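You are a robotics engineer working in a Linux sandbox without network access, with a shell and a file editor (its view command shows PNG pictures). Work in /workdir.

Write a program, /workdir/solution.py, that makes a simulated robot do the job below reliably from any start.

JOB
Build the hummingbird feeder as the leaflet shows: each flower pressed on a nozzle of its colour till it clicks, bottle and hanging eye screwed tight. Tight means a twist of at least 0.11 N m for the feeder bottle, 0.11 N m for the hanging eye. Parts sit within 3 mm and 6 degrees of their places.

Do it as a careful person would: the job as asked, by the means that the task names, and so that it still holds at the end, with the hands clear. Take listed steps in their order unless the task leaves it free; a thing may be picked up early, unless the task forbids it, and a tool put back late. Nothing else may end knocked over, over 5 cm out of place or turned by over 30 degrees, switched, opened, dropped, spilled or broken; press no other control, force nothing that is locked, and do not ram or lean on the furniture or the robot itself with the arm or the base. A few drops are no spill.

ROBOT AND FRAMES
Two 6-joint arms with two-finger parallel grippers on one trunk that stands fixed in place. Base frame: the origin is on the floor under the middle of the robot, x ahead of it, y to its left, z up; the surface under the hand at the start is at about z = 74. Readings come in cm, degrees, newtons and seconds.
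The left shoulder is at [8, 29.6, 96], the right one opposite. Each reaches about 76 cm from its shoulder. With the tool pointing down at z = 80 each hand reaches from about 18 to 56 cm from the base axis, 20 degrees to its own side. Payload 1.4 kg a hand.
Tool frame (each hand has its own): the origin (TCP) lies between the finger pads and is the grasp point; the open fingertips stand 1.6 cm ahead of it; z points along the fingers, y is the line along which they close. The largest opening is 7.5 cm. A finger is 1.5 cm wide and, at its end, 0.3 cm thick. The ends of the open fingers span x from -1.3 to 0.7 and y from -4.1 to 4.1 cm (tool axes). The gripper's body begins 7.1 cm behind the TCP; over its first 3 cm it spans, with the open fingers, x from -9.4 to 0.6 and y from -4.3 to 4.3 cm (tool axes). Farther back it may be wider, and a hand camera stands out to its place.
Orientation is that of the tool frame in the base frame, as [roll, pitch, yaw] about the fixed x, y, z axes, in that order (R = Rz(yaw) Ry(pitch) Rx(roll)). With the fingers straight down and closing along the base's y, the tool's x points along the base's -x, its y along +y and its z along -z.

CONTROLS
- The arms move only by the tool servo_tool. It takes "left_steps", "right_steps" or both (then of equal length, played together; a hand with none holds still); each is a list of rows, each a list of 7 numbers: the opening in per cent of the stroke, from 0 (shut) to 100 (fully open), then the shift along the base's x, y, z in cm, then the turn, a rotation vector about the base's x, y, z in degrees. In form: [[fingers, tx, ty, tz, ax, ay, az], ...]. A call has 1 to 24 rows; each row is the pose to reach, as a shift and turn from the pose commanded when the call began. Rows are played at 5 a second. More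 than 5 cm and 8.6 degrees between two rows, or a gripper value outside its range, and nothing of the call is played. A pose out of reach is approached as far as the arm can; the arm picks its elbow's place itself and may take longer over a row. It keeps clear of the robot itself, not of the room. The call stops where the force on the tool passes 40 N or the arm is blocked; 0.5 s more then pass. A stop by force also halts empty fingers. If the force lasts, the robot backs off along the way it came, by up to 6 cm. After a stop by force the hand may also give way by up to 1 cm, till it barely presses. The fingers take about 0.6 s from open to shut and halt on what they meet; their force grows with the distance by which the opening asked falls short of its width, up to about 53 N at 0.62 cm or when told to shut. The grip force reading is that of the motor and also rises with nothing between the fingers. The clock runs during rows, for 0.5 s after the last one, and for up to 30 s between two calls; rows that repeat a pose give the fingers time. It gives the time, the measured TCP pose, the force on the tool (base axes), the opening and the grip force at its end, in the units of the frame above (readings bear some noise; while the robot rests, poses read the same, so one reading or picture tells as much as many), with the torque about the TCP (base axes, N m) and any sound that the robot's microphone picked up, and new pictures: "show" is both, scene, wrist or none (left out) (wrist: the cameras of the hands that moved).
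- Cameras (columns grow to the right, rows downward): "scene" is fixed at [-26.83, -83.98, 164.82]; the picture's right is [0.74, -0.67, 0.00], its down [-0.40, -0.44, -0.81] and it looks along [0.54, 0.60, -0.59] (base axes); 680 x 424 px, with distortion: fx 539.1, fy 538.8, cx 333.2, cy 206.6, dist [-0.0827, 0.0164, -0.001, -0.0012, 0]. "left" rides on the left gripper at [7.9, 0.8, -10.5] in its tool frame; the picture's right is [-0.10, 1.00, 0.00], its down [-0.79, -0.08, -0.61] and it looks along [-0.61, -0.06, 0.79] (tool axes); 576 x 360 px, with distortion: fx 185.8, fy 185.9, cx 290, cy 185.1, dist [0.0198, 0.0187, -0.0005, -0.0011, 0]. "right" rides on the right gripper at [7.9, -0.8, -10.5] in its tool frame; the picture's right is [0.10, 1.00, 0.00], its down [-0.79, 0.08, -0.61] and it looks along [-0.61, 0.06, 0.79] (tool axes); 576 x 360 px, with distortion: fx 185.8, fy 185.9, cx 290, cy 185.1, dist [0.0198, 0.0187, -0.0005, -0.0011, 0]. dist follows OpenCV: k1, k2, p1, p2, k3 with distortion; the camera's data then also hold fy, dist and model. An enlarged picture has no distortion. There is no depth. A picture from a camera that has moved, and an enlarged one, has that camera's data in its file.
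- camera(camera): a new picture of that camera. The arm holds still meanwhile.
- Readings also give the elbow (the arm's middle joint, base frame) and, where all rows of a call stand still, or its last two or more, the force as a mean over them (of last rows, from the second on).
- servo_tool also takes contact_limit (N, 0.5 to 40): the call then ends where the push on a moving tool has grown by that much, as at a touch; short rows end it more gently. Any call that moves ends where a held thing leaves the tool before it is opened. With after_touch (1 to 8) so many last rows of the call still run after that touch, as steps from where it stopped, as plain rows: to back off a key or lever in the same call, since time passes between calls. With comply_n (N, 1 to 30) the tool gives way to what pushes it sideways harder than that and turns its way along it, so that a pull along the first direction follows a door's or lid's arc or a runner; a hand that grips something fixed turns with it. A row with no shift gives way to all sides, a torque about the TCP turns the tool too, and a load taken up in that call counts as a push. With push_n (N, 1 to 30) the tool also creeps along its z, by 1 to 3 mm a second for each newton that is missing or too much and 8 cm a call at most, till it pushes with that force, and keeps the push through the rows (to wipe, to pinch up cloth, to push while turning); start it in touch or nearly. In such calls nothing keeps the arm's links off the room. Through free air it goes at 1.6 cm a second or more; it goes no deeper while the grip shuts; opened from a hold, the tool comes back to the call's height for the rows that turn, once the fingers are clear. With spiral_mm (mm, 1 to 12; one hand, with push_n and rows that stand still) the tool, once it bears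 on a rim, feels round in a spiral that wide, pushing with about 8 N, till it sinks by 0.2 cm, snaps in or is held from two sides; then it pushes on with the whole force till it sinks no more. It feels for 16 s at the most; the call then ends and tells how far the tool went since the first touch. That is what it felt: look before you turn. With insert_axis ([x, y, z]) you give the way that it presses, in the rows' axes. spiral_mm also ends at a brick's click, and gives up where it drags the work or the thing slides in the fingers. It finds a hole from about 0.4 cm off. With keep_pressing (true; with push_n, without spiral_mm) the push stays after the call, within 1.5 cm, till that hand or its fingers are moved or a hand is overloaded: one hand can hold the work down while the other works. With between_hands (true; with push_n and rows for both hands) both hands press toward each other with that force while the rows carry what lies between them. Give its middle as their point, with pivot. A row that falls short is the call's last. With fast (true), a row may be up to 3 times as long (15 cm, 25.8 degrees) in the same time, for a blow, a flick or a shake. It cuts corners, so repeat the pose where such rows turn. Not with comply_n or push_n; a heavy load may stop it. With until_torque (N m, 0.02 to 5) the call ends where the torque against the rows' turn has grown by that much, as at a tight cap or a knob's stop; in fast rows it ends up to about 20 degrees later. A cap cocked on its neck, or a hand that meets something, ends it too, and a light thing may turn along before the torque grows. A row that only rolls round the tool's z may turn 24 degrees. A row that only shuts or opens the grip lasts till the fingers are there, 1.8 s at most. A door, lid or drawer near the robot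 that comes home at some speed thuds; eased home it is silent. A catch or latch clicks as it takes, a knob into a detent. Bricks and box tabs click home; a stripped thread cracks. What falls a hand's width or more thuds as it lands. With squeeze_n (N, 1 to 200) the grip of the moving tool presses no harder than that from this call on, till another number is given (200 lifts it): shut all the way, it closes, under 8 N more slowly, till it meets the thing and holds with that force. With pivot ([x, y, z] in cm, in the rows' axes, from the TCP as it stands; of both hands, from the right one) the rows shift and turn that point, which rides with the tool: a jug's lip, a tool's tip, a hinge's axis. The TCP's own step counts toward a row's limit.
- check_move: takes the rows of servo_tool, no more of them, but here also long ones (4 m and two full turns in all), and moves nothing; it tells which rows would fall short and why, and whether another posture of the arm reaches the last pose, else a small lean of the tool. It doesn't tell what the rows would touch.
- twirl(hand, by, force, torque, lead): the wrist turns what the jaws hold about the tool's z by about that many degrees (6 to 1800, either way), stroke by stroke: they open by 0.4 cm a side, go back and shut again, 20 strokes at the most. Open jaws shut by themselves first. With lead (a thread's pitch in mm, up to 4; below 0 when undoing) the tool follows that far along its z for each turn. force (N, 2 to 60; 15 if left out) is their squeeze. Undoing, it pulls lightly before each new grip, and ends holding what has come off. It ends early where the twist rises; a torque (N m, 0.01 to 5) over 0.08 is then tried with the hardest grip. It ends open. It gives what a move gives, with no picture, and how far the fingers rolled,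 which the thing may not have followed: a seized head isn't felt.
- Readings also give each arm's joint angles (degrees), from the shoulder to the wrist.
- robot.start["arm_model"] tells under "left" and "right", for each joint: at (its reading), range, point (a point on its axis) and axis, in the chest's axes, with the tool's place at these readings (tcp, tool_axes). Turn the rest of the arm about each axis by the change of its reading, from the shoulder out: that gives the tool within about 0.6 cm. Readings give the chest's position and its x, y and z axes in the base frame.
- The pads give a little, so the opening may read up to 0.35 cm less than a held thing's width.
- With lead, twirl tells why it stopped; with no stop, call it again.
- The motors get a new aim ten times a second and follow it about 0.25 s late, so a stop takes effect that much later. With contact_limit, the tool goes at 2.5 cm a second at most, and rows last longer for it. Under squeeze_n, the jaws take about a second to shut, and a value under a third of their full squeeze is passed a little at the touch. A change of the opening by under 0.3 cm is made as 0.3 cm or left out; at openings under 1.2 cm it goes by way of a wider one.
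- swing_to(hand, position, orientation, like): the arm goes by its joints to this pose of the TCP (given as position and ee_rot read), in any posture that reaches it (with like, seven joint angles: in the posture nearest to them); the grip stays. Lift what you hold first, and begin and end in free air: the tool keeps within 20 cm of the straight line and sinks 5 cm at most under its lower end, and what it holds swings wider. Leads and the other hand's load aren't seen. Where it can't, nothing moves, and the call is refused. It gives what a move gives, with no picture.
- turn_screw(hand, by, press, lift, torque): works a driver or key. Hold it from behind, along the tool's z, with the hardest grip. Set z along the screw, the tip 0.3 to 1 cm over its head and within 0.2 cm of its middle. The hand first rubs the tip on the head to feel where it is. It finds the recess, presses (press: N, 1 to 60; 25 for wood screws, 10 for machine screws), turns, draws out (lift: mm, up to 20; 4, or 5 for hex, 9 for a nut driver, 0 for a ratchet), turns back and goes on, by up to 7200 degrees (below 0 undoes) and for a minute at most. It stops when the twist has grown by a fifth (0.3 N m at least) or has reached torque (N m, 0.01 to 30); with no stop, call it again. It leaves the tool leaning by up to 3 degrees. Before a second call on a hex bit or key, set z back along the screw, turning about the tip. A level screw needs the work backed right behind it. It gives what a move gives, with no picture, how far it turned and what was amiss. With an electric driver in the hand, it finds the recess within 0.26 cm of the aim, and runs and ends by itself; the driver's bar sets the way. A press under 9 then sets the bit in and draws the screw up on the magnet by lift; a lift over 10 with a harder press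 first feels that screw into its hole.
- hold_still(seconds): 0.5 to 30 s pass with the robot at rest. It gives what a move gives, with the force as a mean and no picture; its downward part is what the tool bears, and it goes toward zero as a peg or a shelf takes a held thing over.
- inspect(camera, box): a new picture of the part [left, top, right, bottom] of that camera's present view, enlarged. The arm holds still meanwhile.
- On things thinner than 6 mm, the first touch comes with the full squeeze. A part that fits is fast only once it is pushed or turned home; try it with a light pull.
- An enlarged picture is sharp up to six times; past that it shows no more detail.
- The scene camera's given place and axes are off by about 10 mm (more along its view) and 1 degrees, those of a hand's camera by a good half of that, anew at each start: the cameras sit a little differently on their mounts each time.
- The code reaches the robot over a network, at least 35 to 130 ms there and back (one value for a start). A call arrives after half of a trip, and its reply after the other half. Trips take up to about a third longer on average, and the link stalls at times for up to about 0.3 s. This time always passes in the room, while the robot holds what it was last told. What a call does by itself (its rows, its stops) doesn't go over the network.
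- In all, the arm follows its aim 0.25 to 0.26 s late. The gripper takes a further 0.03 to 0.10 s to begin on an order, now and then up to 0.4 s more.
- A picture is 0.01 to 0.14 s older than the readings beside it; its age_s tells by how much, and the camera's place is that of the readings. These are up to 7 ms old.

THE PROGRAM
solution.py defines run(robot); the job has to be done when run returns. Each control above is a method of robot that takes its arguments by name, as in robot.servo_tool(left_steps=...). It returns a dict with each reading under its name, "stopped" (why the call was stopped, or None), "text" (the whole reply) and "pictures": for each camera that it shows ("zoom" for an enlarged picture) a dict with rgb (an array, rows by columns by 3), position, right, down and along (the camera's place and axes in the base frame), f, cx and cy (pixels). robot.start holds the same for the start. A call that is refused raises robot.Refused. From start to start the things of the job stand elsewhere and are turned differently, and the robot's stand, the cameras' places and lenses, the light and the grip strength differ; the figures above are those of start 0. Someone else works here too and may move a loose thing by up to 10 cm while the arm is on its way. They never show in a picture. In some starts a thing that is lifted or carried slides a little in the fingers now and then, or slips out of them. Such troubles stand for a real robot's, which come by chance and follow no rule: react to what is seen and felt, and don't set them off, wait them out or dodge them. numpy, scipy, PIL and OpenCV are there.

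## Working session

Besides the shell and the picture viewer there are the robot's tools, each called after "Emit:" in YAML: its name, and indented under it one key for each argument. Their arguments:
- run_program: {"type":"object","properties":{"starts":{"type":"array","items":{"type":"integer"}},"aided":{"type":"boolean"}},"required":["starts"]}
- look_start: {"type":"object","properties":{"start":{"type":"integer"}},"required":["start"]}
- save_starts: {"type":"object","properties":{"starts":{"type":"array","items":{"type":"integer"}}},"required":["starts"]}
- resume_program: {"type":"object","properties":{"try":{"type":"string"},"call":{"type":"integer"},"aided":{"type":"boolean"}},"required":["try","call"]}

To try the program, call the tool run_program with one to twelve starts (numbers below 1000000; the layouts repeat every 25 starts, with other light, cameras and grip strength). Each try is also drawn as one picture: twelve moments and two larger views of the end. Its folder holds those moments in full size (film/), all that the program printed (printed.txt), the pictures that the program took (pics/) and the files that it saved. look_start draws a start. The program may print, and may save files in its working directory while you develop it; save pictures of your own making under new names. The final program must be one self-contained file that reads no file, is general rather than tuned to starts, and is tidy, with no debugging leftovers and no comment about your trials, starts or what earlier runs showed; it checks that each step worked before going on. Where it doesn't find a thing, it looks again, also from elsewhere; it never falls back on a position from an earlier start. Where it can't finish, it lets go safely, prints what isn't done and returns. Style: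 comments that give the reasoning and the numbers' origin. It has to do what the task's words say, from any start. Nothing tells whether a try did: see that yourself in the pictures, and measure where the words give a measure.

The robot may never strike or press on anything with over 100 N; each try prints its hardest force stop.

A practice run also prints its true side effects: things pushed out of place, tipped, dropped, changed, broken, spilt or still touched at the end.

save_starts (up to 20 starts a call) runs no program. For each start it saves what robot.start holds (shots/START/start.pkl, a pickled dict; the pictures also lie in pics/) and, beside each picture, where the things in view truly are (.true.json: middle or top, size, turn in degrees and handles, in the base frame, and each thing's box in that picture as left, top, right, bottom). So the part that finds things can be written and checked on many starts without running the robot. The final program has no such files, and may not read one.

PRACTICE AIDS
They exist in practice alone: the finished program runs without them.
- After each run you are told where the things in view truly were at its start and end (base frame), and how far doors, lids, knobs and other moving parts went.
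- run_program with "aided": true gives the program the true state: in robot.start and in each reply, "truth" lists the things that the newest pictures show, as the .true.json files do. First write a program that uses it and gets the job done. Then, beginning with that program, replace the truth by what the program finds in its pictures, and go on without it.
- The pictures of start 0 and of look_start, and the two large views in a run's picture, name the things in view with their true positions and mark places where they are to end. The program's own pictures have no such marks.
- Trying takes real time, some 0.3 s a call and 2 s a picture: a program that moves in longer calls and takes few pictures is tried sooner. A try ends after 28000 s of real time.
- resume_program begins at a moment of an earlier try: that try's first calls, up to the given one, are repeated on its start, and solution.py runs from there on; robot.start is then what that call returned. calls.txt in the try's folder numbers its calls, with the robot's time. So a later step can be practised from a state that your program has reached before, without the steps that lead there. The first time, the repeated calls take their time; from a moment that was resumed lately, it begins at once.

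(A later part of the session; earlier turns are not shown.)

```bash
cd /workdir; cat src/70_handling.py
```

```text
# ------------------------------------------------------ picking and placing

# The middle of the pads' tips in the tool frame.
PAD_TIP = np.array([-0.15, 0, 1.52])
# Beyond these tilts the palm (negative) or the camera (positive) meets the table.
TILTS = (0, 10, -10, 20, -20, 30, -30, 38, -38, 44, 48, 52)
# Where a part is taken when it stands, lies or is upside down: height on its axis, width there,
# how far the tips go past that point, and how far above it the hand waits and looks.
FLOWER_GRIPS = [(1.78, 3.11, .8, 3.2), (1.78, 3.11, .8, 3.6), (.4, 1.8, .8, 3.2)]
GRIPS = {BASIN: [(4.4, 3.18, 1.3, 3.8)], COVER: [(1.3, 4.5, .65, 3.2)], HOOD: [(2.85, 2.7, .65, 3.2)],
         CUP: [(1.3, 4.4, .8, 3.2), (.95, 4.4, .9, 4.2), (.6, 4.4, .8, 3.2)],
         YELLOW_FLOWER: FLOWER_GRIPS, WHITE_FLOWER: FLOWER_GRIPS,
         BOTTLE: [(9.9, 5.6, 1.2, 3.6), (8.5, 5.6, .9, 4.9)], EYE: [(2.69, .82, .9, 2.8), (.55, 2.45, .6, 3.2)]}
# Squeeze in N: firm, as the parts are rigid and are pressed or twisted in the same grip.
SQUEEZE = 40
# How high the gripped place stands above the table on a part that lies.
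LYING_TOPS = {BOTTLE: 5.62, EYE: 2.5, CUP: 4.46, YELLOW_FLOWER: 3.0, WHITE_FLOWER: 3.0}
# How far a held thing may shift and turn in the fingers on one way.
SLIDE = np.array([.15, .05, .15, 1.5, 2.5, 1.5])
# Tilts and rolls for a thing that is too far off for a grasp. The arm reaches furthest with the hand
# almost level, and then the hand has to lie on its side to keep the camera off the table.
LEVEL_HAND, STEEP_HAND = ((67, 64, 60), (90, -90)), ((20, 30, 40, 50), (0, 90, -90))
# A petal is pinched with the tips this far from the flower's axis, so that the lower one just meets
# its tube, from an opening that leaves that finger 6 mm from both petal and table. Under 8 N the
# fingers shut slowly, which does not flick the flower away.
PETAL_PINCH, PETAL_OPENING, PETAL_SQUEEZE = 0.45, 1.9, 7
# A push in N that is sure to keep a touch, in spite of the joints' friction.
LIGHT_PUSH = 2.5
# The feeder is built where the right hand can still turn the eye on its top, and both hands
# reach its nozzles. The basin's perch and a finger's room make the radius that is kept clear.
SITE_RADIUS = 11.5


class Grasp:
    """The fingers closing along `across` on a thing, tilted about that line from pointing `down`."""

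    def __init__(self, thing, grip, down, across, tilt):
        height, self.width, depth, self.rise = grip
        point, down = apply(thing.pose(), height * UP), unit(down - across * (across @ down))
        R = rot(-tilt * across) @ np.c_[np.cross(across, down), across, down]
        self.thing, self.point, self.opening = thing, height * UP, min(FULL_GAP, self.width + 1.5)
        self.held = inverse(pose(point - R @ (PAD_TIP - depth * UP), R)) @ thing.pose()
        # The tilt that the tool has when it holds the thing upright.
        self.slant = np.degrees(np.arctan2(-self.held[0, 2], -self.held[2, 2]))

    @property
    def T(self):
        return self.thing.pose() @ inverse(self.held)


def grasps(thing, tilts=TILTS):
    """The ways to take a thing as it stands or lies."""
    T, part = thing.pose(), thing.part
    axis = T[:3, 2]
    if abs(axis[2]) > 0.8:
        # A flower sits firmly with one petal on one pad and two on the other; the eye by its flats.
        step = {72: 36, 180: 180}.get(part.period, 15)
        grip, down = GRIPS[part][0 if axis[2] > 0 else -1], -axis * np.sign(axis[2])
        lines = [T[:3, :3] @ rz(turn)[:, 0] for turn in range(0, 360, step)]
    else:
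        leans = range(-30, 31, 10) if part is BOTTLE else [0]
        grip, down = GRIPS[part][:2][-1], -UP
        lines = [sign * rot(axis * lean) @ unit(np.cross(UP, axis)) for lean in leans for sign in (1, -1)]
    return [Grasp(thing, grip, down, across, tilt) for across in lines for tilt in tilts]


def backed_off(T, rise):
    """The tool drawn back, half along its fingers and half upwards, by about `rise` in height."""
    way = UP - T[:3, 2]
    return shifted(T, way * rise / max(way[2], 1.5))


def lowest_tip(R):
    """The way from the TCP to the lowest edge of the shut fingertips, for the tool axes R."""
    corners = finger_points(0)
    corners = corners[corners[:, 2] > 1.5] @ R.T
    return corners[corners[:, 2] < corners[:, 2].min() + 0.1].mean(0)


def stretched_hands(bearing, tilts, rolls):
    return [hand_axes(bearing + swing, tilt) @ rz(roll) for swing in range(-24, 25, 8) for tilt in tilts for roll in rolls]


def steady_rests(part):
    """The ways in which a part is set down, the best first; the eye is too shaky on its foot or its ring's edge."""
    return RESTS[part][-1:] if part is EYE else RESTS[part]


def spun(T, step=15):
    return [T @ pose(R=rz(spin)) for spin in range(0, 360, step)]


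class Goal:
    """Where a thing shall go: any of some `seats` in the frame of its host (None for the table).

    It is clear of the host at `clear` above its seat. `slants` is the range of Grasp.slant that will do.
    """

    def __init__(self, host, seats, clear=0.5, slants=(-180, 180)):
        self.host, self.seats, self.clear, self.slants = host, seats, clear, slants

    def pose(self, seat, height=0.0):
        return shifted(seat if self.host is None else self.host.pose() @ seat, height * UP)


class Handling(Survey):

    def __init__(self, robot):
        super().__init__(robot)
        self.site = None
        # After a failure, chance enters the choices, so that the same thing is not tried again.
        self.whim = 0.0

    def choose(self, arm, options, gaps, most=np.inf):
        """The best (cost, anything) of (tool poses, anything) options, or None.

        The arm must reach all poses of an option with room round hand and forearm. `gaps` lists
        (points of the tool frame, obstacles) that may come closer than that in the first pose.
        """
        rough = []
        for poses, extra in options:
            q = joints_for(arm.side, poses[0])
            if leeway(q) > -6:
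                tilt = angle_between(poses[0][:3, 2], -UP)
                rough.append((tilt ** 2 / 60 + 0.04 * abs(q[5]) + 0.05 * abs(q[4]) + self.whim * self.random.random(), poses, extra))
        best, obstacles = None, self.obstacles(arm)
        for cost, poses, extra in sorted(rough, key=lambda option: option[0]):
            if cost >= most:
                break
            spare = min(leeway(arm.joints(T, 1)) for T in poses)
            cost += 1.5 * max(0, 8 - spare)
            if spare < 2 or cost >= most:
                continue
            body = min(self.room(arm, T, obstacles).min() for T in poses)
            tips = min(distance_to(near, apply(poses[0], points)) for points, near in gaps)
            cost += 15 * max(0, 1.2 - body) + 15 * max(0, 0.8 - tips)
            if body > 0.35 and tips > 0.15 and apply(poses[0], gaps[0][0])[:, 2].min() > TABLE_Z + 0.2 and cost < most:
                best, most = (cost, extra), cost
        return best

    def choose_grasp(self, arm, options, most=np.inf):
        gaps = [(finger_points(options[0].opening), self.obstacles(arm, [options[0].thing]))]
        return self.choose(arm, [([g.T, backed_off(g.T, g.rise)], g) for g in options], gaps, most)

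    def choose_seat(self, arm, thing, held, width, goal, most=np.inf):
        """The best (cost, seat) for a thing that has the pose `held` in the tool frame."""
        hosts = self.family(goal.host) if goal.host else []
        gaps = [(finger_points(width + 1.2), self.obstacles(arm, [thing])),
                (apply(held, thing.part.skin), self.obstacles(arm, [thing] + hosts))]
        options = [([goal.pose(seat, h) @ inverse(held) for h in (0, goal.clear + 1.5)], seat) for seat in goal.seats]
        return self.choose(arm, options, gaps, most)

    def plan(self, thing, goal):
        """The best (arm, grasp) with which a thing can be both taken and brought to a goal, or None."""
        groups = {}
        for grasp in grasps(thing):
            if goal.slants[0] <= grasp.slant <= goal.slants[1]:
                groups.setdefault(round(grasp.slant / 4), []).append(grasp)
        best, most = None, np.inf
        for key in sorted(groups, key=abs):
            for arm in self.arms:
                taking = self.choose_grasp(arm, groups[key], most)
                placing = taking and self.choose_seat(arm, thing, taking[1].held, taking[1].width, goal, most - taking[0])
                if placing:
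                    best, most = (arm, taking[1]), taking[0] + placing[0]
        return best

    def see(self, arm, thing):
        """Measure a thing on the table, or the feeder, from the hand that is over it."""
        if not self.look(arm.camera, thing) and not self.measure(self.picture(arm.camera), thing):
            self.family(thing)[0].lose()
            raise Trouble(f'the {thing.name} is not where it was')

    def see_held(self, arm, share=1.0):
        """Measure how the thing sits in the fingers, allowing for more and more of a slide."""
        for share in (share, 2.5, 5):
            arm.held.unsettle(SLIDE * share)
            if self.look(arm.camera, arm.held):
                return
        raise Trouble(f'the {arm.held.name} does not sit in the {arm.side} hand as it did')

    def close_on(self, arm, grasp):
        """Bring the open fingers round a thing from just above it, and shut them."""
        thing = grasp.thing
        arm.descend(grasp.T)
        if length(arm.place - grasp.T[:3, 3]) > 0.6:
            raise Trouble(f'the fingers met something beside the {thing.name}')
        arm.grip(0, squeeze_n=SQUEEZE)
        if abs(arm.gap - grasp.width + 0.1) > 0.45:
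            raise Trouble(f'the fingers closed to {arm.gap} cm on the {thing.name}')
        # Closing centres the thing between the pads, and may rock one that lies.
        held, upright = inverse(arm.pose()) @ thing.pose(), abs(thing.pose()[2, 2]) > 0.8
        held[1, 3] -= apply(held, grasp.point)[1]
        thing.put(arm, held, [.05, .06, .05, .5, .5, 3] if upright else [.1, .06, .1, 4, 2, 4])
        arm.held = thing

    def hover(self, arm, grasp):
        """Wait with open fingers just above a grasp, and correct it by what the hand's camera shows."""
        self.travel(arm, backed_off(grasp.T, grasp.rise))
        for _ in range(3):
            self.see(arm, grasp.thing)
            hover = backed_off(grasp.T, grasp.rise)
            miss = length(arm.place - hover[:3, 3])
            if miss > 2.5 or min(leeway(arm.joints(T)) for T in (grasp.T, hover)) < -1:
                raise Trouble(f'the {grasp.thing.name} is not where its grasp was planned')
            arm.settle(hover, grasp.T[:3, 3] - hover[:3, 3])
            if miss < 0.5:
                break
        arm.refuge = hover[:3, 3]

    def pick(self, arm, grasp):
        """Take a thing from the table; false if a closer look shows that this grasp will not do."""
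        self.take_turn(arm)
        arm.opening = grasp.opening
        # The first look is from above all low parts, as the thing may have been moved meanwhile.
        above = backed_off(grasp.T, grasp.rise + 5)
        if length(arm.place - above[:3, 3]) > 3 and leeway(arm.joints(above)) > 0:
            self.travel(arm, above)
            if grasp.thing not in self.measure_all(self.picture(arm.camera), self.things):
                self.see(arm, grasp.thing)
            if not self.choose_grasp(arm, [grasp]):
                return False
        self.hover(arm, grasp)
        self.close_on(arm, grasp)
        arm.withdraw()
        self.see_held(arm)
        return True

    def take(self, thing, goal):
        """Get a thing into a hand so that it can be brought to a goal; returns that arm.

        If no grasp suits both ends, the thing is first put down in a better place or position.
        """
        for _ in range(8):
            plan = self.plan(thing, goal)
            if plan is None:
                self.fetch(thing)
            elif self.pick(*plan):
                return plan[0]
        raise Trouble(f'no way is found to take the {thing.name}')

    def holding(self, arm, goal, seat, height):
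        """The tool pose that holds the thing `height` above a seat."""
        return goal.pose(seat, height) @ inverse(arm.held.local())

    def carry(self, arm, goal):
        """Carry the held thing to above one of the goal's seats; returns that seat."""
        thing = arm.held
        choice = self.choose_seat(arm, thing, thing.local(), arm.gap, goal)
        if choice is None:
            raise Trouble(f'the {thing.name} cannot be brought to its place as it is held')
        self.travel(arm, self.holding(arm, goal, choice[1], goal.clear + 1.5))
        return choice[1]

    def let_go(self, arm, thing, host, T, deviation):
        """Take the load off the held thing, believed at T on its host, and open the fingers."""
        thing.put(host, T, deviation)
        arm.held, arm.refuge = None, backed_off(arm.pose(), 3.2)[:3, 3]
        arm.relax()
        arm.grip(arm.gap + 1.2)

    def berths(self, thing, rest):
        """A goal of free places on the table, off the site and within easy reach of a hand."""
        upright, rest = abs(rest[2, 2]) > 0.99, shifted(rest, -apply(rest, thing.about) * [1, 1, 0])
        size = length(apply(rest, thing.part.skin)[:, :2]).max()
        obstacles, spots, seats = self.obstacles(None, [thing]), [], []
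        for spot in grid(np.arange(26, 53, 2), np.arange(-46, 47, 2), [0]):
            arm = min(self.arms, key=lambda arm: arm.distance(spot))
            # At about 36 cm from its foot, an arm can tilt its hand furthest to all sides.
            off, from_site = abs(arm.distance(spot) - 36), length((spot - self.site)[:2])
            room = min(distance_to(obstacles, spot + [[0, 0, TABLE_Z + 1]]), from_site - SITE_RADIUS + 1.5) - size
            if off < (8 if upright else 5) and room > 2:
                cost = 0.1 * length((spot - thing.middle)[:2]) + 0.3 * off + 2 * max(0, 7 - room) + 0.3 * max(0, 28 - from_site)
                spots.append((cost + self.whim * self.random.random() / 2, arm.bearing(spot), spot))
        for _ in range(4):
            if spots:
                _, bearing, spot = min(spots, key=lambda s: s[0])
                spots = [s for s in spots if length(s[2] - spot) > 7]
                # A lying thing can be stood up unless its foot points at the arm.
                for turn in [0] if upright else (180, 140, -140, 100, -100, 70, -70):
                    seats += spun(pose(spot, rz(bearing + turn)) @ rest, 15 if upright else thing.part.period or 20)
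        return Goal(None, seats)

    def set_down(self, arm, goal, rest=STANDING):
        """Put the held thing on the table, and see that it stays there."""
        thing = arm.held
        seat = self.carry(arm, goal)
        with contextlib.suppress(Trouble):  # however it sits in the fingers, it has to be put down
            self.see_held(arm)
        self.measure_all(self.picture(arm.camera), [t for t in self.things if t is not thing])
        arm.settle(self.holding(arm, goal, seat, 1.2), -UP, 0.3)
        # The table's height is known to 3 mm; the soft joints make that a light touch.
        arm.descend(self.holding(arm, goal, seat, -0.2), 0.5)
        seat = shifted(seat, (thing.middle - apply(seat, thing.about)) * [1, 1, 0])
        self.let_go(arm, thing, None, seat, on_table(0.3, 5, abs(rest[2, 2]) > 0.99))
        thing.rests = [rest]
        arm.withdraw()
        if not self.look(arm.camera, thing):
            thing.lose()
            raise Trouble(f'the {thing.name} did not stay where it was set down')

    def fetch(self, thing):
        """Bring a thing into easy reach, as upright as one grasp allows."""
        rests = steady_rests(thing.part)
        for rest in [rest for rest in rests if rest[2, 2] > thing.pose()[2, 2] - 0.1] or rests:
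            goal = self.berths(thing, rest)
            plan = self.plan(thing, goal)
            if plan:
                if self.pick(*plan):
                    self.set_down(plan[0], goal, rest)
                return
        standing_flower = thing in self.flowers and thing.pose()[2, 2] > 0.8
        if not (standing_flower and self.tug(thing)) and not self.drag(thing):
            raise Trouble(f'the {thing.name} is out of reach')

    def pulls(self, thing):
        """(arm, shift) for the free ways on which a thing can be drawn to an arm, the best first."""
        skin, others = apply(thing.pose(), thing.part.skin), self.obstacles(None, [thing])
        arms = sorted(self.arms, key=lambda arm: arm.distance(thing.middle))
        for arm, far, aside in itertools.product(arms, (11, 7, 4), (0, 25, -25, 50, -50)):
            pull = -far * rz(arm.bearing(thing.middle) + aside)[:, 0]
            if min(distance_to(others, skin + pull * share) for share in (0.33, 0.67, 1)) > 0.8:
                yield arm, pull

    def tug(self, flower):
        """Bring a standing flower nearer by the edge of a petal, as it tips over if it is drawn; false if there is no way."""
        petals, gaps = apply(flower.pose(), FLOWER_GRIPS[0][0] * UP), [(finger_points(PETAL_OPENING), self.obstacles(None, [flower]))]
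        for most_off, (arm, pull) in itertools.product((16, 36), self.pulls(flower)):
            options = []
            for R in stretched_hands(arm.bearing(petals), *LEVEL_HAND):
                # The tips get the best hold where a petal points straight at them.
                if abs(wrapped(heading(-R[:, 2]) - heading(flower.pose()[:3, 0]), 72)) <= most_off:
                    T = pose(petals - PETAL_PINCH * unit(R[:, 2] * [1, 1, 0]) - R @ PAD_TIP, R)
                    options.append(([shifted(T, way + back) for way in (0, pull / 2, pull) for back in (0, -2.2 * R[:, 2])], T))
            choice = self.choose(arm, options, gaps)
            if choice:
                self.pinch(arm, flower, choice[1], pull)
                return True
        return False

    def pinch(self, arm, flower, T, pull):
        self.take_turn(arm)
        arm.opening, back, planned = PETAL_OPENING, -2.2 * T[:3, 2], flower.middle

        def seen_pinch():
            self.see(arm, flower)
            if length(flower.middle - planned) > 2.5:
                raise Trouble(f'the {flower.name} is not where its pinch was planned')
            return shifted(T, flower.middle - planned)

        self.travel(arm, shifted(T, back + 2.5 * UP))
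        for _ in range(2):
            arm.settle(shifted(seen_pinch(), back), -back, 0.2)
        arm.refuge = arm.place
        arm.descend(shifted(T, flower.middle - planned + back / 4), 0.5)
        arm.descend(seen_pinch(), 0.3)
        arm.grip(0, squeeze_n=PETAL_SQUEEZE)
        if arm.gap < 0.2:
            raise Trouble(f'the fingers missed the petal of the {flower.name}')
        start = arm.pose()
        try:
            arm.slide(shifted(start, 1.3 * UP), push=0)
            arm.slide(shifted(start, pull + 1.3 * UP), 1.5)
            arm.descend(shifted(start, pull - 0.1 * UP), 0.4)
        finally:
            flower.put(None, shifted(flower.pose(), (arm.place - start[:3, 3]) * [1, 1, 0]), on_table(0.7, 10))
            arm.refuge = arm.place + back
        arm.grip(PETAL_OPENING)
        arm.withdraw()
        self.see(arm, flower)

    def drag(self, thing):
        """Lay the shut fingers on a thing and draw it nearer; false if there is no way."""
        part, T = thing.part, thing.pose()
        lying = abs(T[2, 2]) < 0.8
        top = apply(T, GRIPS[part][1 if lying else 0][0] * UP)
        top[2] = TABLE_Z + LYING_TOPS.get(part, 0) if lying else apply(T, part.skin)[:, 2].max()
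        for hand, (arm, pull) in itertools.product((LEVEL_HAND, STEEP_HAND), self.pulls(thing)):
            # The tips press a little beyond the middle, or the friction on the table tips the thing towards the hand.
            poses = [pose(top - 0.5 * unit(pull) - lowest_tip(R), R) for R in stretched_hands(arm.bearing(top), *hand)]
            options = [([U, backed_off(U, 2.2), shifted(U, pull / 2), shifted(U, pull)], U) for U in poses]
            choice = self.choose(arm, options, [(finger_points(0), self.obstacles(None, [thing]))])
            if choice:
                self.draw(arm, thing, choice[1], pull)
                return True
        return False

    def draw(self, arm, thing, T, pull):
        self.take_turn(arm)
        offset, arm.opening = T[:3, 3] - thing.middle, 2.5
        self.travel(arm, backed_off(T, 3))
        self.see(arm, thing)
        arm.opening = 0
        arm.settle(pose(thing.middle + offset + 1.5 * UP, T[:3, :3]), -UP, 0.3)
        arm.refuge = arm.place + UP
        arm.descend(pose(thing.middle + offset - 0.2 * UP, T[:3, :3]), 0.4)
        start = arm.pose()
        arm.slide(start, 0.5, LIGHT_PUSH)
        arm.slide(shifted(start, pull), 0.8, LIGHT_PUSH)
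        moved = shifted(thing.pose(), (arm.place - start[:3, 3]) * [1, 1, 0])
        thing.put(None, moved, on_table(1, 20, abs(moved[2, 2]) > 0.8))
        arm.refuge = arm.place + 3.5 * UP
        arm.relax()
        arm.withdraw()
        arm.grip(2.5)
        self.see(arm, thing)
```

```bash
cd /workdir; cat src/80_assembly.py
```

```text
# ------------------------------------------------------ building the feeder

# For each part on the feeder: the height of its seat on its host, how far above that it is clear
# of the host, and how far above it the post, nozzle or stem meets its hole. All from the shapes.
SEATS = {COVER: (2.62, 2.85, 2.8), YELLOW_FLOWER: (.4, .9, .86), WHITE_FLOWER: (.4, .9, .86), BOTTLE: (4.4, 1.1, 1.02),
         HOOD: (10.35, 6.3, 4.4), CUP: (13.75, 2.9, 2.8), EYE: (15.8, .85, .8)}
# Where the next tries aim if a part misses its hole: round the place where the hole was seen.
PECKS = [np.zeros(3)] * 2 + list(circle(0.16, 0, 5))
# The turn that takes each thread from its start to its stop.
THREADS = {BOTTLE: 900, EYE: 1090}
STROKE_ROLL = 106
# The twist in N m that counts as tight: the 0.11 asked for, and twice the error of its reading.
TIGHT = 0.15
# The least score of a sighting right on a part's seat, where little else can be.
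SEATED_SCORE = 1.25
TRIES = 8


class Assembly(Handling):

    def __init__(self, robot):
        super().__init__(robot)
        self.turned = {BOTTLE: 0, EYE: 0}
        self.running = {BOTTLE: [], EYE: []}
        self.mounting = None

    def choose_site(self):
        """The place for the feeder that has the fewest things in its way."""
        def cost(spot):
            crowd = sum((1000 if thing is self.dish else 20) + SITE_RADIUS - gap
                        for thing, gap in self.gaps_round(spot).items() if gap < SITE_RADIUS)
            return crowd + abs(self.right.distance(spot) - 33) + 0.5 * self.left.distance(spot)

        # Nearer than this, the command for a hard push on the near nozzles would lie in the platform.
        spots = grid(np.arange(30.5, 36), np.arange(-14, 0), [TABLE_Z])
        spots = spots[(np.abs(self.right.distance(spots) - 32.5) < 2.5) & (self.left.distance(spots) < 46.5)]
        self.site = min(spots, key=cost)

    def gaps_round(self, spot):
        return {t: length((apply(t.pose(), t.part.skin) - spot)[:, :2]).min() for t in self.things
                if t.known and t not in self.family(self.basin)}

    def place_basin(self):
        if self.site is None:
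            self.choose_site()
        for _ in range(10):
            thing, gap = min(self.gaps_round(self.site).items(), key=lambda item: item[1])
            if gap < SITE_RADIUS - 1 and thing is not self.dish:
                self.fetch(thing)
        if length((self.basin.place - self.site)[:2]) > 1.5:
            goal = Goal(None, spun(pose(self.site)))
            self.set_down(self.take(self.basin, goal), goal)
        if length((self.basin.place - self.site)[:2]) > 1.5:
            raise Trouble('the basin is not where it was to go')

    def goal_for(self, thing, host, slants, places=((0, 0, 0),)):
        """The goal of a part's seats on its host; a screwed part is brought to the start of its thread."""
        z, clear, catch = SEATS[thing.part]
        start = catch if thing.part in THREADS else 0
        seats = [seat for place in places for seat in spun(pose([*place[:2], z + start]), 10)]
        return Goal(host, seats, clear - start, slants)

    def see_feeder(self, arm):
        """Measure the feeder and the held part together, from the hand and from the scene camera."""
        feeder, held = self.family(self.basin), [arm.held] if arm.held else []
        points = np.vstack([apply(t.pose(), t.part.skin) for t in feeder + held])
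        views = self.picture(arm.camera), self.picture(self.scene, points)
        for _ in range(2):
            seen = [thing for view in views for thing in self.measure_all(view, feeder + held)]
            if set(seen) & set(feeder):
                return seen
            self.jostle(1.5)
        self.basin.lose()
        raise Trouble('the feeder is not where it was')

    def jostle(self, shift):
        """Allow for the feeder having slid on the table, and the cover on the basin."""
        self.basin.unsettle(on_table(shift, 0))
        if self.cover.parent is self.basin:
            self.cover.unsettle([.04, .04, 0, 0, 0, 8 * shift])

    def offset(self, arm, goal, seat):
        """Where the held part is from its seat."""
        return arm.held.place - goal.pose(seat)[:3, 3]

    def align(self, arm, goal, seat, aim):
        """Hold the part just clear of its host and right over its seat."""
        for k in range(5):
            self.see_feeder(arm)
            miss = length((self.offset(arm, goal, seat) - aim)[:2])
            if miss > 3:
                raise Trouble('the feeder stands otherwise than it did')
            if k and miss < 0.1:
                return
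            arm.settle(shifted(self.holding(arm, goal, seat, goal.clear + 0.6), aim), -UP, 0.08)
            arm.refuge = arm.place + UP
            self.see_held(arm, 0.2)

    def mount(self, thing, goal, lower, sure):
        """Aim a part at its post, nozzle or stem and `lower` it until that says that it is on; returns the arm.

        Its height is then known to within `sure`. A part that may be fast on the feeder is let go
        there whatever goes wrong, or the hand would carry the feeder off.
        """
        arm = self.take(thing, goal)
        arm.home, self.mounting = False, (thing, goal)
        seat = self.carry(arm, goal)
        try:
            for aim in PECKS:
                self.see_held(arm)
                self.align(arm, goal, seat, aim)
                self.jostle(0.1)
                arm.home = lower(arm, goal, seat, aim)
                if arm.home:
                    return arm
                arm.slide(self.holding(arm, goal, seat, goal.clear + 1))
                self.jostle(0.2)
            raise Trouble(f'the {thing.name} does not find its hole')
        finally:
            if arm.home:
                turn = rz(heading((inverse(goal.host.pose()) @ thing.pose())[:3, 0]))
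                self.let_go(arm, thing, goal.host, pose(seat[:3, 3], turn), [.06, .06, sure, 1, 1, 3])
                self.jostle(0.3)
                arm.withdraw()

    def height_of(self, arm, thing):
        """How far a part on the feeder is seen above its seat."""
        for _ in range(2):
            if thing in self.see_feeder(arm) + [thing for camera in (arm.camera, self.scene) if self.look(camera, thing)]:
                return thing.local()[2, 3] - SEATS[thing.part][0]
            thing.unsettle([.2, .2, .8, 4, 4, 15])
        thing.lose()
        raise Trouble(f'the {thing.name} is not on the feeder')

    def slip_on(self, arm, goal, seat, aim):
        catch = SEATS[arm.held.part][2]
        arm.descend(shifted(self.holding(arm, goal, seat, catch - 1), aim), 0.3)
        if self.offset(arm, goal, seat)[2] > catch - 0.5:
            return False
        # From here the post or stem leads it.
        arm.descend(shifted(arm.pose(), (-0.2 - self.offset(arm, goal, seat)[2]) * UP), 0.5)
        return self.offset(arm, goal, seat)[2] < 0.6

    def stack(self, thing, host):
        """Lower the cover over the post, or the hood or the cup over the stem."""
        arm = max(self.arms, key=lambda arm: arm.place[0])
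        if thing.parent is not host:
            arm = self.mount(thing, self.goal_for(thing, host, (-22, 55)), self.slip_on, 0.25)
        if abs(self.height_of(arm, thing)) > 0.35:
            raise Trouble(f'the {thing.name} is not down on its seat')

    def free_nozzles(self, part):
        taken = [flower.local()[:2, 3] for flower in self.flowers if flower.parent is self.cover]
        places = [nozzle_place(k) for k in range(part is WHITE_FLOWER, 6, 2)]
        return [place for place in places if all(length(place[:2] - other) > 2 for other in taken)]

    def press_on(self, arm, goal, seat, aim):
        """Push the flower down its nozzle, harder and harder until it clicks; nothing else shows that it is fast."""
        arm.slide(shifted(self.holding(arm, goal, seat, 0.2), aim), 0.3, push=5)
        if self.offset(arm, goal, seat)[2] < 0.6:
            T = arm.pose()
            for push in (11, 17, 23, 29):
                if not arm.home:
                    arm.slide(T, 0.5, push)
        return arm.home

    def fit_flower(self, part, count):
        """Press flowers of one colour on their nozzles until `count` of them are on."""
        loose = [flower for flower in self.flowers if flower.part is part and flower.parent is None]
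        if 3 - len(loose) >= count:
            return
        flower = min(loose, key=lambda flower: min(arm.distance(flower.place) for arm in self.arms))
        # Held at more of a slant, it would turn in the fingers when pressed.
        goal = self.goal_for(flower, self.cover, (-12, 22), self.free_nozzles(part))
        self.see_feeder(self.mount(flower, goal, self.press_on, 0.03))

    def arc(self, arm, axis, until, step):
        """Joint readings that turn the upright tool about an upright axis as far as the roll `until`."""
        T, path = arm.pose(), []
        T = pose(axis) @ pose(R=turn_onto(T[:3, 2], -UP)) @ pose(-axis) @ T
        for k in range(40):
            q = arm.joints(pose(axis, rz(step * k)) @ pose(-axis) @ T)
            if k and (q[5] - until) * step > 0:
                break
            path.append(q)
        return path

    def regrip(self, arm, thing):
        """Take a part that sits on its thread from above, with the wrist turned far back."""
        def best_grasp():
            options = [(arm.joints(grasp.T)[5], grasp) for grasp in grasps(thing, [0])]
            return max((option for option in options if option[0] < STROKE_ROLL + 3), key=lambda option: option[0])

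        roll, grasp = best_grasp()
        if length(arm.place - grasp.T[:3, 3]) > 1.2 or angle_between(arm.pose()[:3, 2], -UP) > 8:
            self.take_turn(arm)
            arm.opening = min(FULL_GAP, 2 * thing.part.radius + 1.8)
            self.hover(arm, grasp)
        else:
            arm.grip(2 * thing.part.radius + 2.2)
            arm.follow(self.arc(arm, apply(thing.pose(), grasp.point), roll, 18), fast=True)
            self.measure_all(self.picture(arm.camera), self.family(thing))
            grasp = best_grasp()[1]
            arm.settle(shifted(grasp.T, 0.3 * UP), -UP, 0.15)
        self.close_on(arm, grasp)

    def stroke(self, arm, thing, host, push):
        """Turn a part clockwise as far as the wrist goes, and let go; returns the twists read."""
        self.regrip(arm, thing)
        twists = []
        try:
            path = self.arc(arm, apply(thing.pose(), GRIPS[thing.part][0][0] * UP), -STROKE_ROLL, -7)
            arm.follow(path[:1], 1, push)
            for first in range(1, len(path), 6):
                arm.follow(path[first:first + 6], 3, push)
                twists.append(arm.twist)
            self.turned[thing.part] += 7 * (len(path) - 1)
        finally:
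            z, _, catch = SEATS[thing.part]
            z += catch * max(0, 1 - self.turned[thing.part] / THREADS[thing.part])
            turn = rz(heading((inverse(host.pose()) @ thing.pose())[:3, 0]))
            self.let_go(arm, thing, host, pose(z * UP, turn), [.03, .03, .15, .3, .3, 4])
            self.jostle(0.35)
        return twists

    def touch_on(self, arm, goal, seat, aim):
        """Set the part on the start of its thread and move it a little: if the thread has taken, the feeder comes along.

        The start of a thread holds a pull of about 3 N, enough for the basin but not for the whole
        feeder. So the bottle is lifted, and the eye is moved sideways, where a loose one slides on the stem.
        """
        arm.home, T = True, shifted(self.holding(arm, goal, seat, 0), aim)
        for push in (0, LIGHT_PUSH):
            arm.slide(T, 0.25, push, eased=True)
        T, stand, level = arm.pose(), self.basin.pose(), self.offset(arm, goal, seat)[2]
        if arm.held is self.eye:
            aside = unit(T[:3, 1] * [1, 1, 0])
            arm.slide(shifted(T, np.copysign(1.3, aside @ (self.site - stand[:3, 3])) * aside), 0.3, LIGHT_PUSH, eased=True)
        else:
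            arm.slide(shifted(T, 1.2 * UP), 0.4, 0, eased=True)
        self.basin.unsettle([.4, .4, .5 * (arm.held is self.bottle), 1, 1, 0])
        try:
            self.see_feeder(arm)
            arm.home = length(self.offset(arm, goal, seat) - level * UP) < 0.4
        finally:
            self.basin.put(None, shifted(stand, (self.basin.place - stand[:3, 3]) * [1, 1, 0]), on_table(0.3, 0))
            if arm.home:
                arm.descend(self.holding(arm, goal, seat, level - 0.1), 0.4)
        return arm.home

    def tighten(self, arm, thing, host):
        """Turn a part stroke by stroke; returns the twist that it took in the last one.

        The feeder is held by its friction on the table alone, so it turns along once the thread is
        tight, at a twist that grows with the push: about 0.01 N m for each N. Nothing can strip.
        """
        part, twist = thing.part, 0.0
        while self.turned[part] < THREADS[part] - 60:
            early = self.turned[part] < THREADS[part] - 400
            self.running[part] += self.stroke(arm, thing, host, 10) * early
        for push in (18, 22, 26, 30):
            if twist < TIGHT:
                # What the joints' own friction adds to the reading is known from the easy turns.
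                twist = np.median(self.stroke(arm, thing, host, push)) - np.median(self.running[part])
        return twist

    def screw(self, thing, host):
        """Screw the bottle on the post, or the eye on the stem."""
        arm, part = self.right, thing.part
        if thing.parent is not host:
            # The bottle is stood up first; the lying eye can only be brought from the side.
            goal = self.goal_for(thing, host, (-12, 12) if part is BOTTLE else (-88, 88))
            self.turned[part], self.running[part] = 0, []
            self.height_of(self.mount(thing, goal, self.touch_on, 0.1), thing)
        # From now on the feeder's turn on the table is not known, and no longer matters.
        for rider in self.flowers + [self.cover]:
            rider.tracked = False
        twist = self.tighten(arm, thing, host)
        arm.grip(2 * part.radius + 2.2)
        arm.refuge = arm.place + GRIPS[part][0][3] * UP
        arm.withdraw()
        thing.unsettle([0, 0, .4, 0, 0, 0])
        height = self.height_of(arm, thing)
        if twist < TIGHT or height > 0.35:
            raise Trouble(f'the {thing.name} takes {twist:.2f} N m and is {height:.1f} cm above its seat')

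    def free_hands(self):
        """Take the hands back from whatever they touch, and put down what they hold."""
        for arm in self.arms:
            if arm.held is not None:
                with contextlib.suppress(Trouble):  # the fingers meet if the thing is gone
                    arm.grip(0)
            if arm.refuge is not None:
                arm.relax()
                if arm.held is None:
                    arm.grip(max(arm.opening, arm.gap + 1.2, 3))
                arm.withdraw()
        for arm in self.arms:
            if arm.held is not None:
                self.update(self.picture(arm.camera))
                self.sweep(self.scene)
                self.put_away(arm)

    def put_away(self, arm):
        """Put the held thing on the table: in a steady rest if the grip allows one, else with the least fall."""
        thing, leaning = arm.held, []
        for hand in (pose(R=hand_axes(0, tilt)) for tilt in TILTS):
            T = hand @ thing.local()
            lowest = min(apply(T, thing.part.skin)[:, 2].min(), apply(hand, finger_points(FULL_GAP))[:, 2].min() - 0.4)
            leaning.append(pose((TABLE_Z + T[2, 3] - lowest) * UP, rz(-heading(T[:3, 2])) @ T[:3, :3]))
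        for rest in steady_rests(thing.part) + sorted(leaning, key=lambda rest: apply(rest, thing.about)[2]):
            goal = self.berths(thing, rest)
            if self.choose_seat(arm, thing, thing.local(), arm.gap, goal):
                return self.set_down(arm, goal, rest)
        raise Trouble(f'no place is found for the {thing.name}')

    def look_on_seat(self, camera, thing, goal):
        """A part that has left the hand may have dropped over its post or stem."""
        T = goal.pose(goal.seats[0])
        view = self.picture(camera, apply(T, thing.part.skin))
        score, U, _ = sighting(view, thing.part, pose(T[2, 3] * UP), apply(T, thing.about), self.bodies(camera))
        if score > SEATED_SCORE and length(np.subtract(*view.pixels([U[:3, 3], T[:3, 3]]))) < view.scale(T[:3, 3]):
            turn = rz(heading((inverse(goal.host.pose()) @ U)[:3, 0]))
            thing.put(goal.host, pose(goal.seats[0][:3, 3], turn), [.06, .06, .4, 1, 1, 10])

    def recover(self):
        """After a failure: hands back and empty, and every part found again."""
        self.free_hands()
        for camera in [arm.camera for arm in self.arms if arm.place[0] > 22] + [self.scene]:
            if camera is not self.scene:
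                self.update(self.picture(camera))
            if self.mounting and self.mounting[0] in self.missing() and self.mounting[0] not in self.flowers:
                self.look_on_seat(camera, *self.mounting)
        self.hunt()

    def steps(self):
        """The leaflet's steps, in its order."""
        flowers = [(f'{part.name} {k + 1}', self.fit_flower, part, k + 1) for part in (YELLOW_FLOWER, WHITE_FLOWER) for k in range(3)]
        return [('finding the parts', self.survey), ('basin', self.place_basin), ('cover', self.stack, self.cover, self.basin), *flowers,
                ('bottle', self.screw, self.bottle, self.basin), ('hood', self.stack, self.hood, self.bottle),
                ('ant cup', self.stack, self.cup, self.bottle), ('hanging eye', self.screw, self.eye, self.bottle)]

    def attempt(self, name, step, *arguments):
        """Do a step, trying again after each failure; false if it cannot be done."""
        for tries in range(TRIES):
            self.whim = 4.0 * tries
            try:
                if tries:
                    self.recover()
                step(*arguments)
                return True
            except Trouble as trouble:
                print(f'{name}: {trouble}')
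        return False

    def clear_hands(self):
        for tries in range(3):
            self.whim = 10.0 * tries
            try:
                self.free_hands()
                for arm in sorted(self.arms, key=lambda arm: -arm.place[0]):
                    self.park(arm)
                return
            except Trouble as trouble:
                print(f'clearing the hands: {trouble}')


def run(robot):
    job = Assembly(robot)
    steps = job.steps()
    while steps and job.attempt(*steps[0]):
        steps.pop(0)
    job.clear_hands()
    print('Not done: ' + ', '.join(step[0] for step in steps) if steps else 'The feeder is built.')
```

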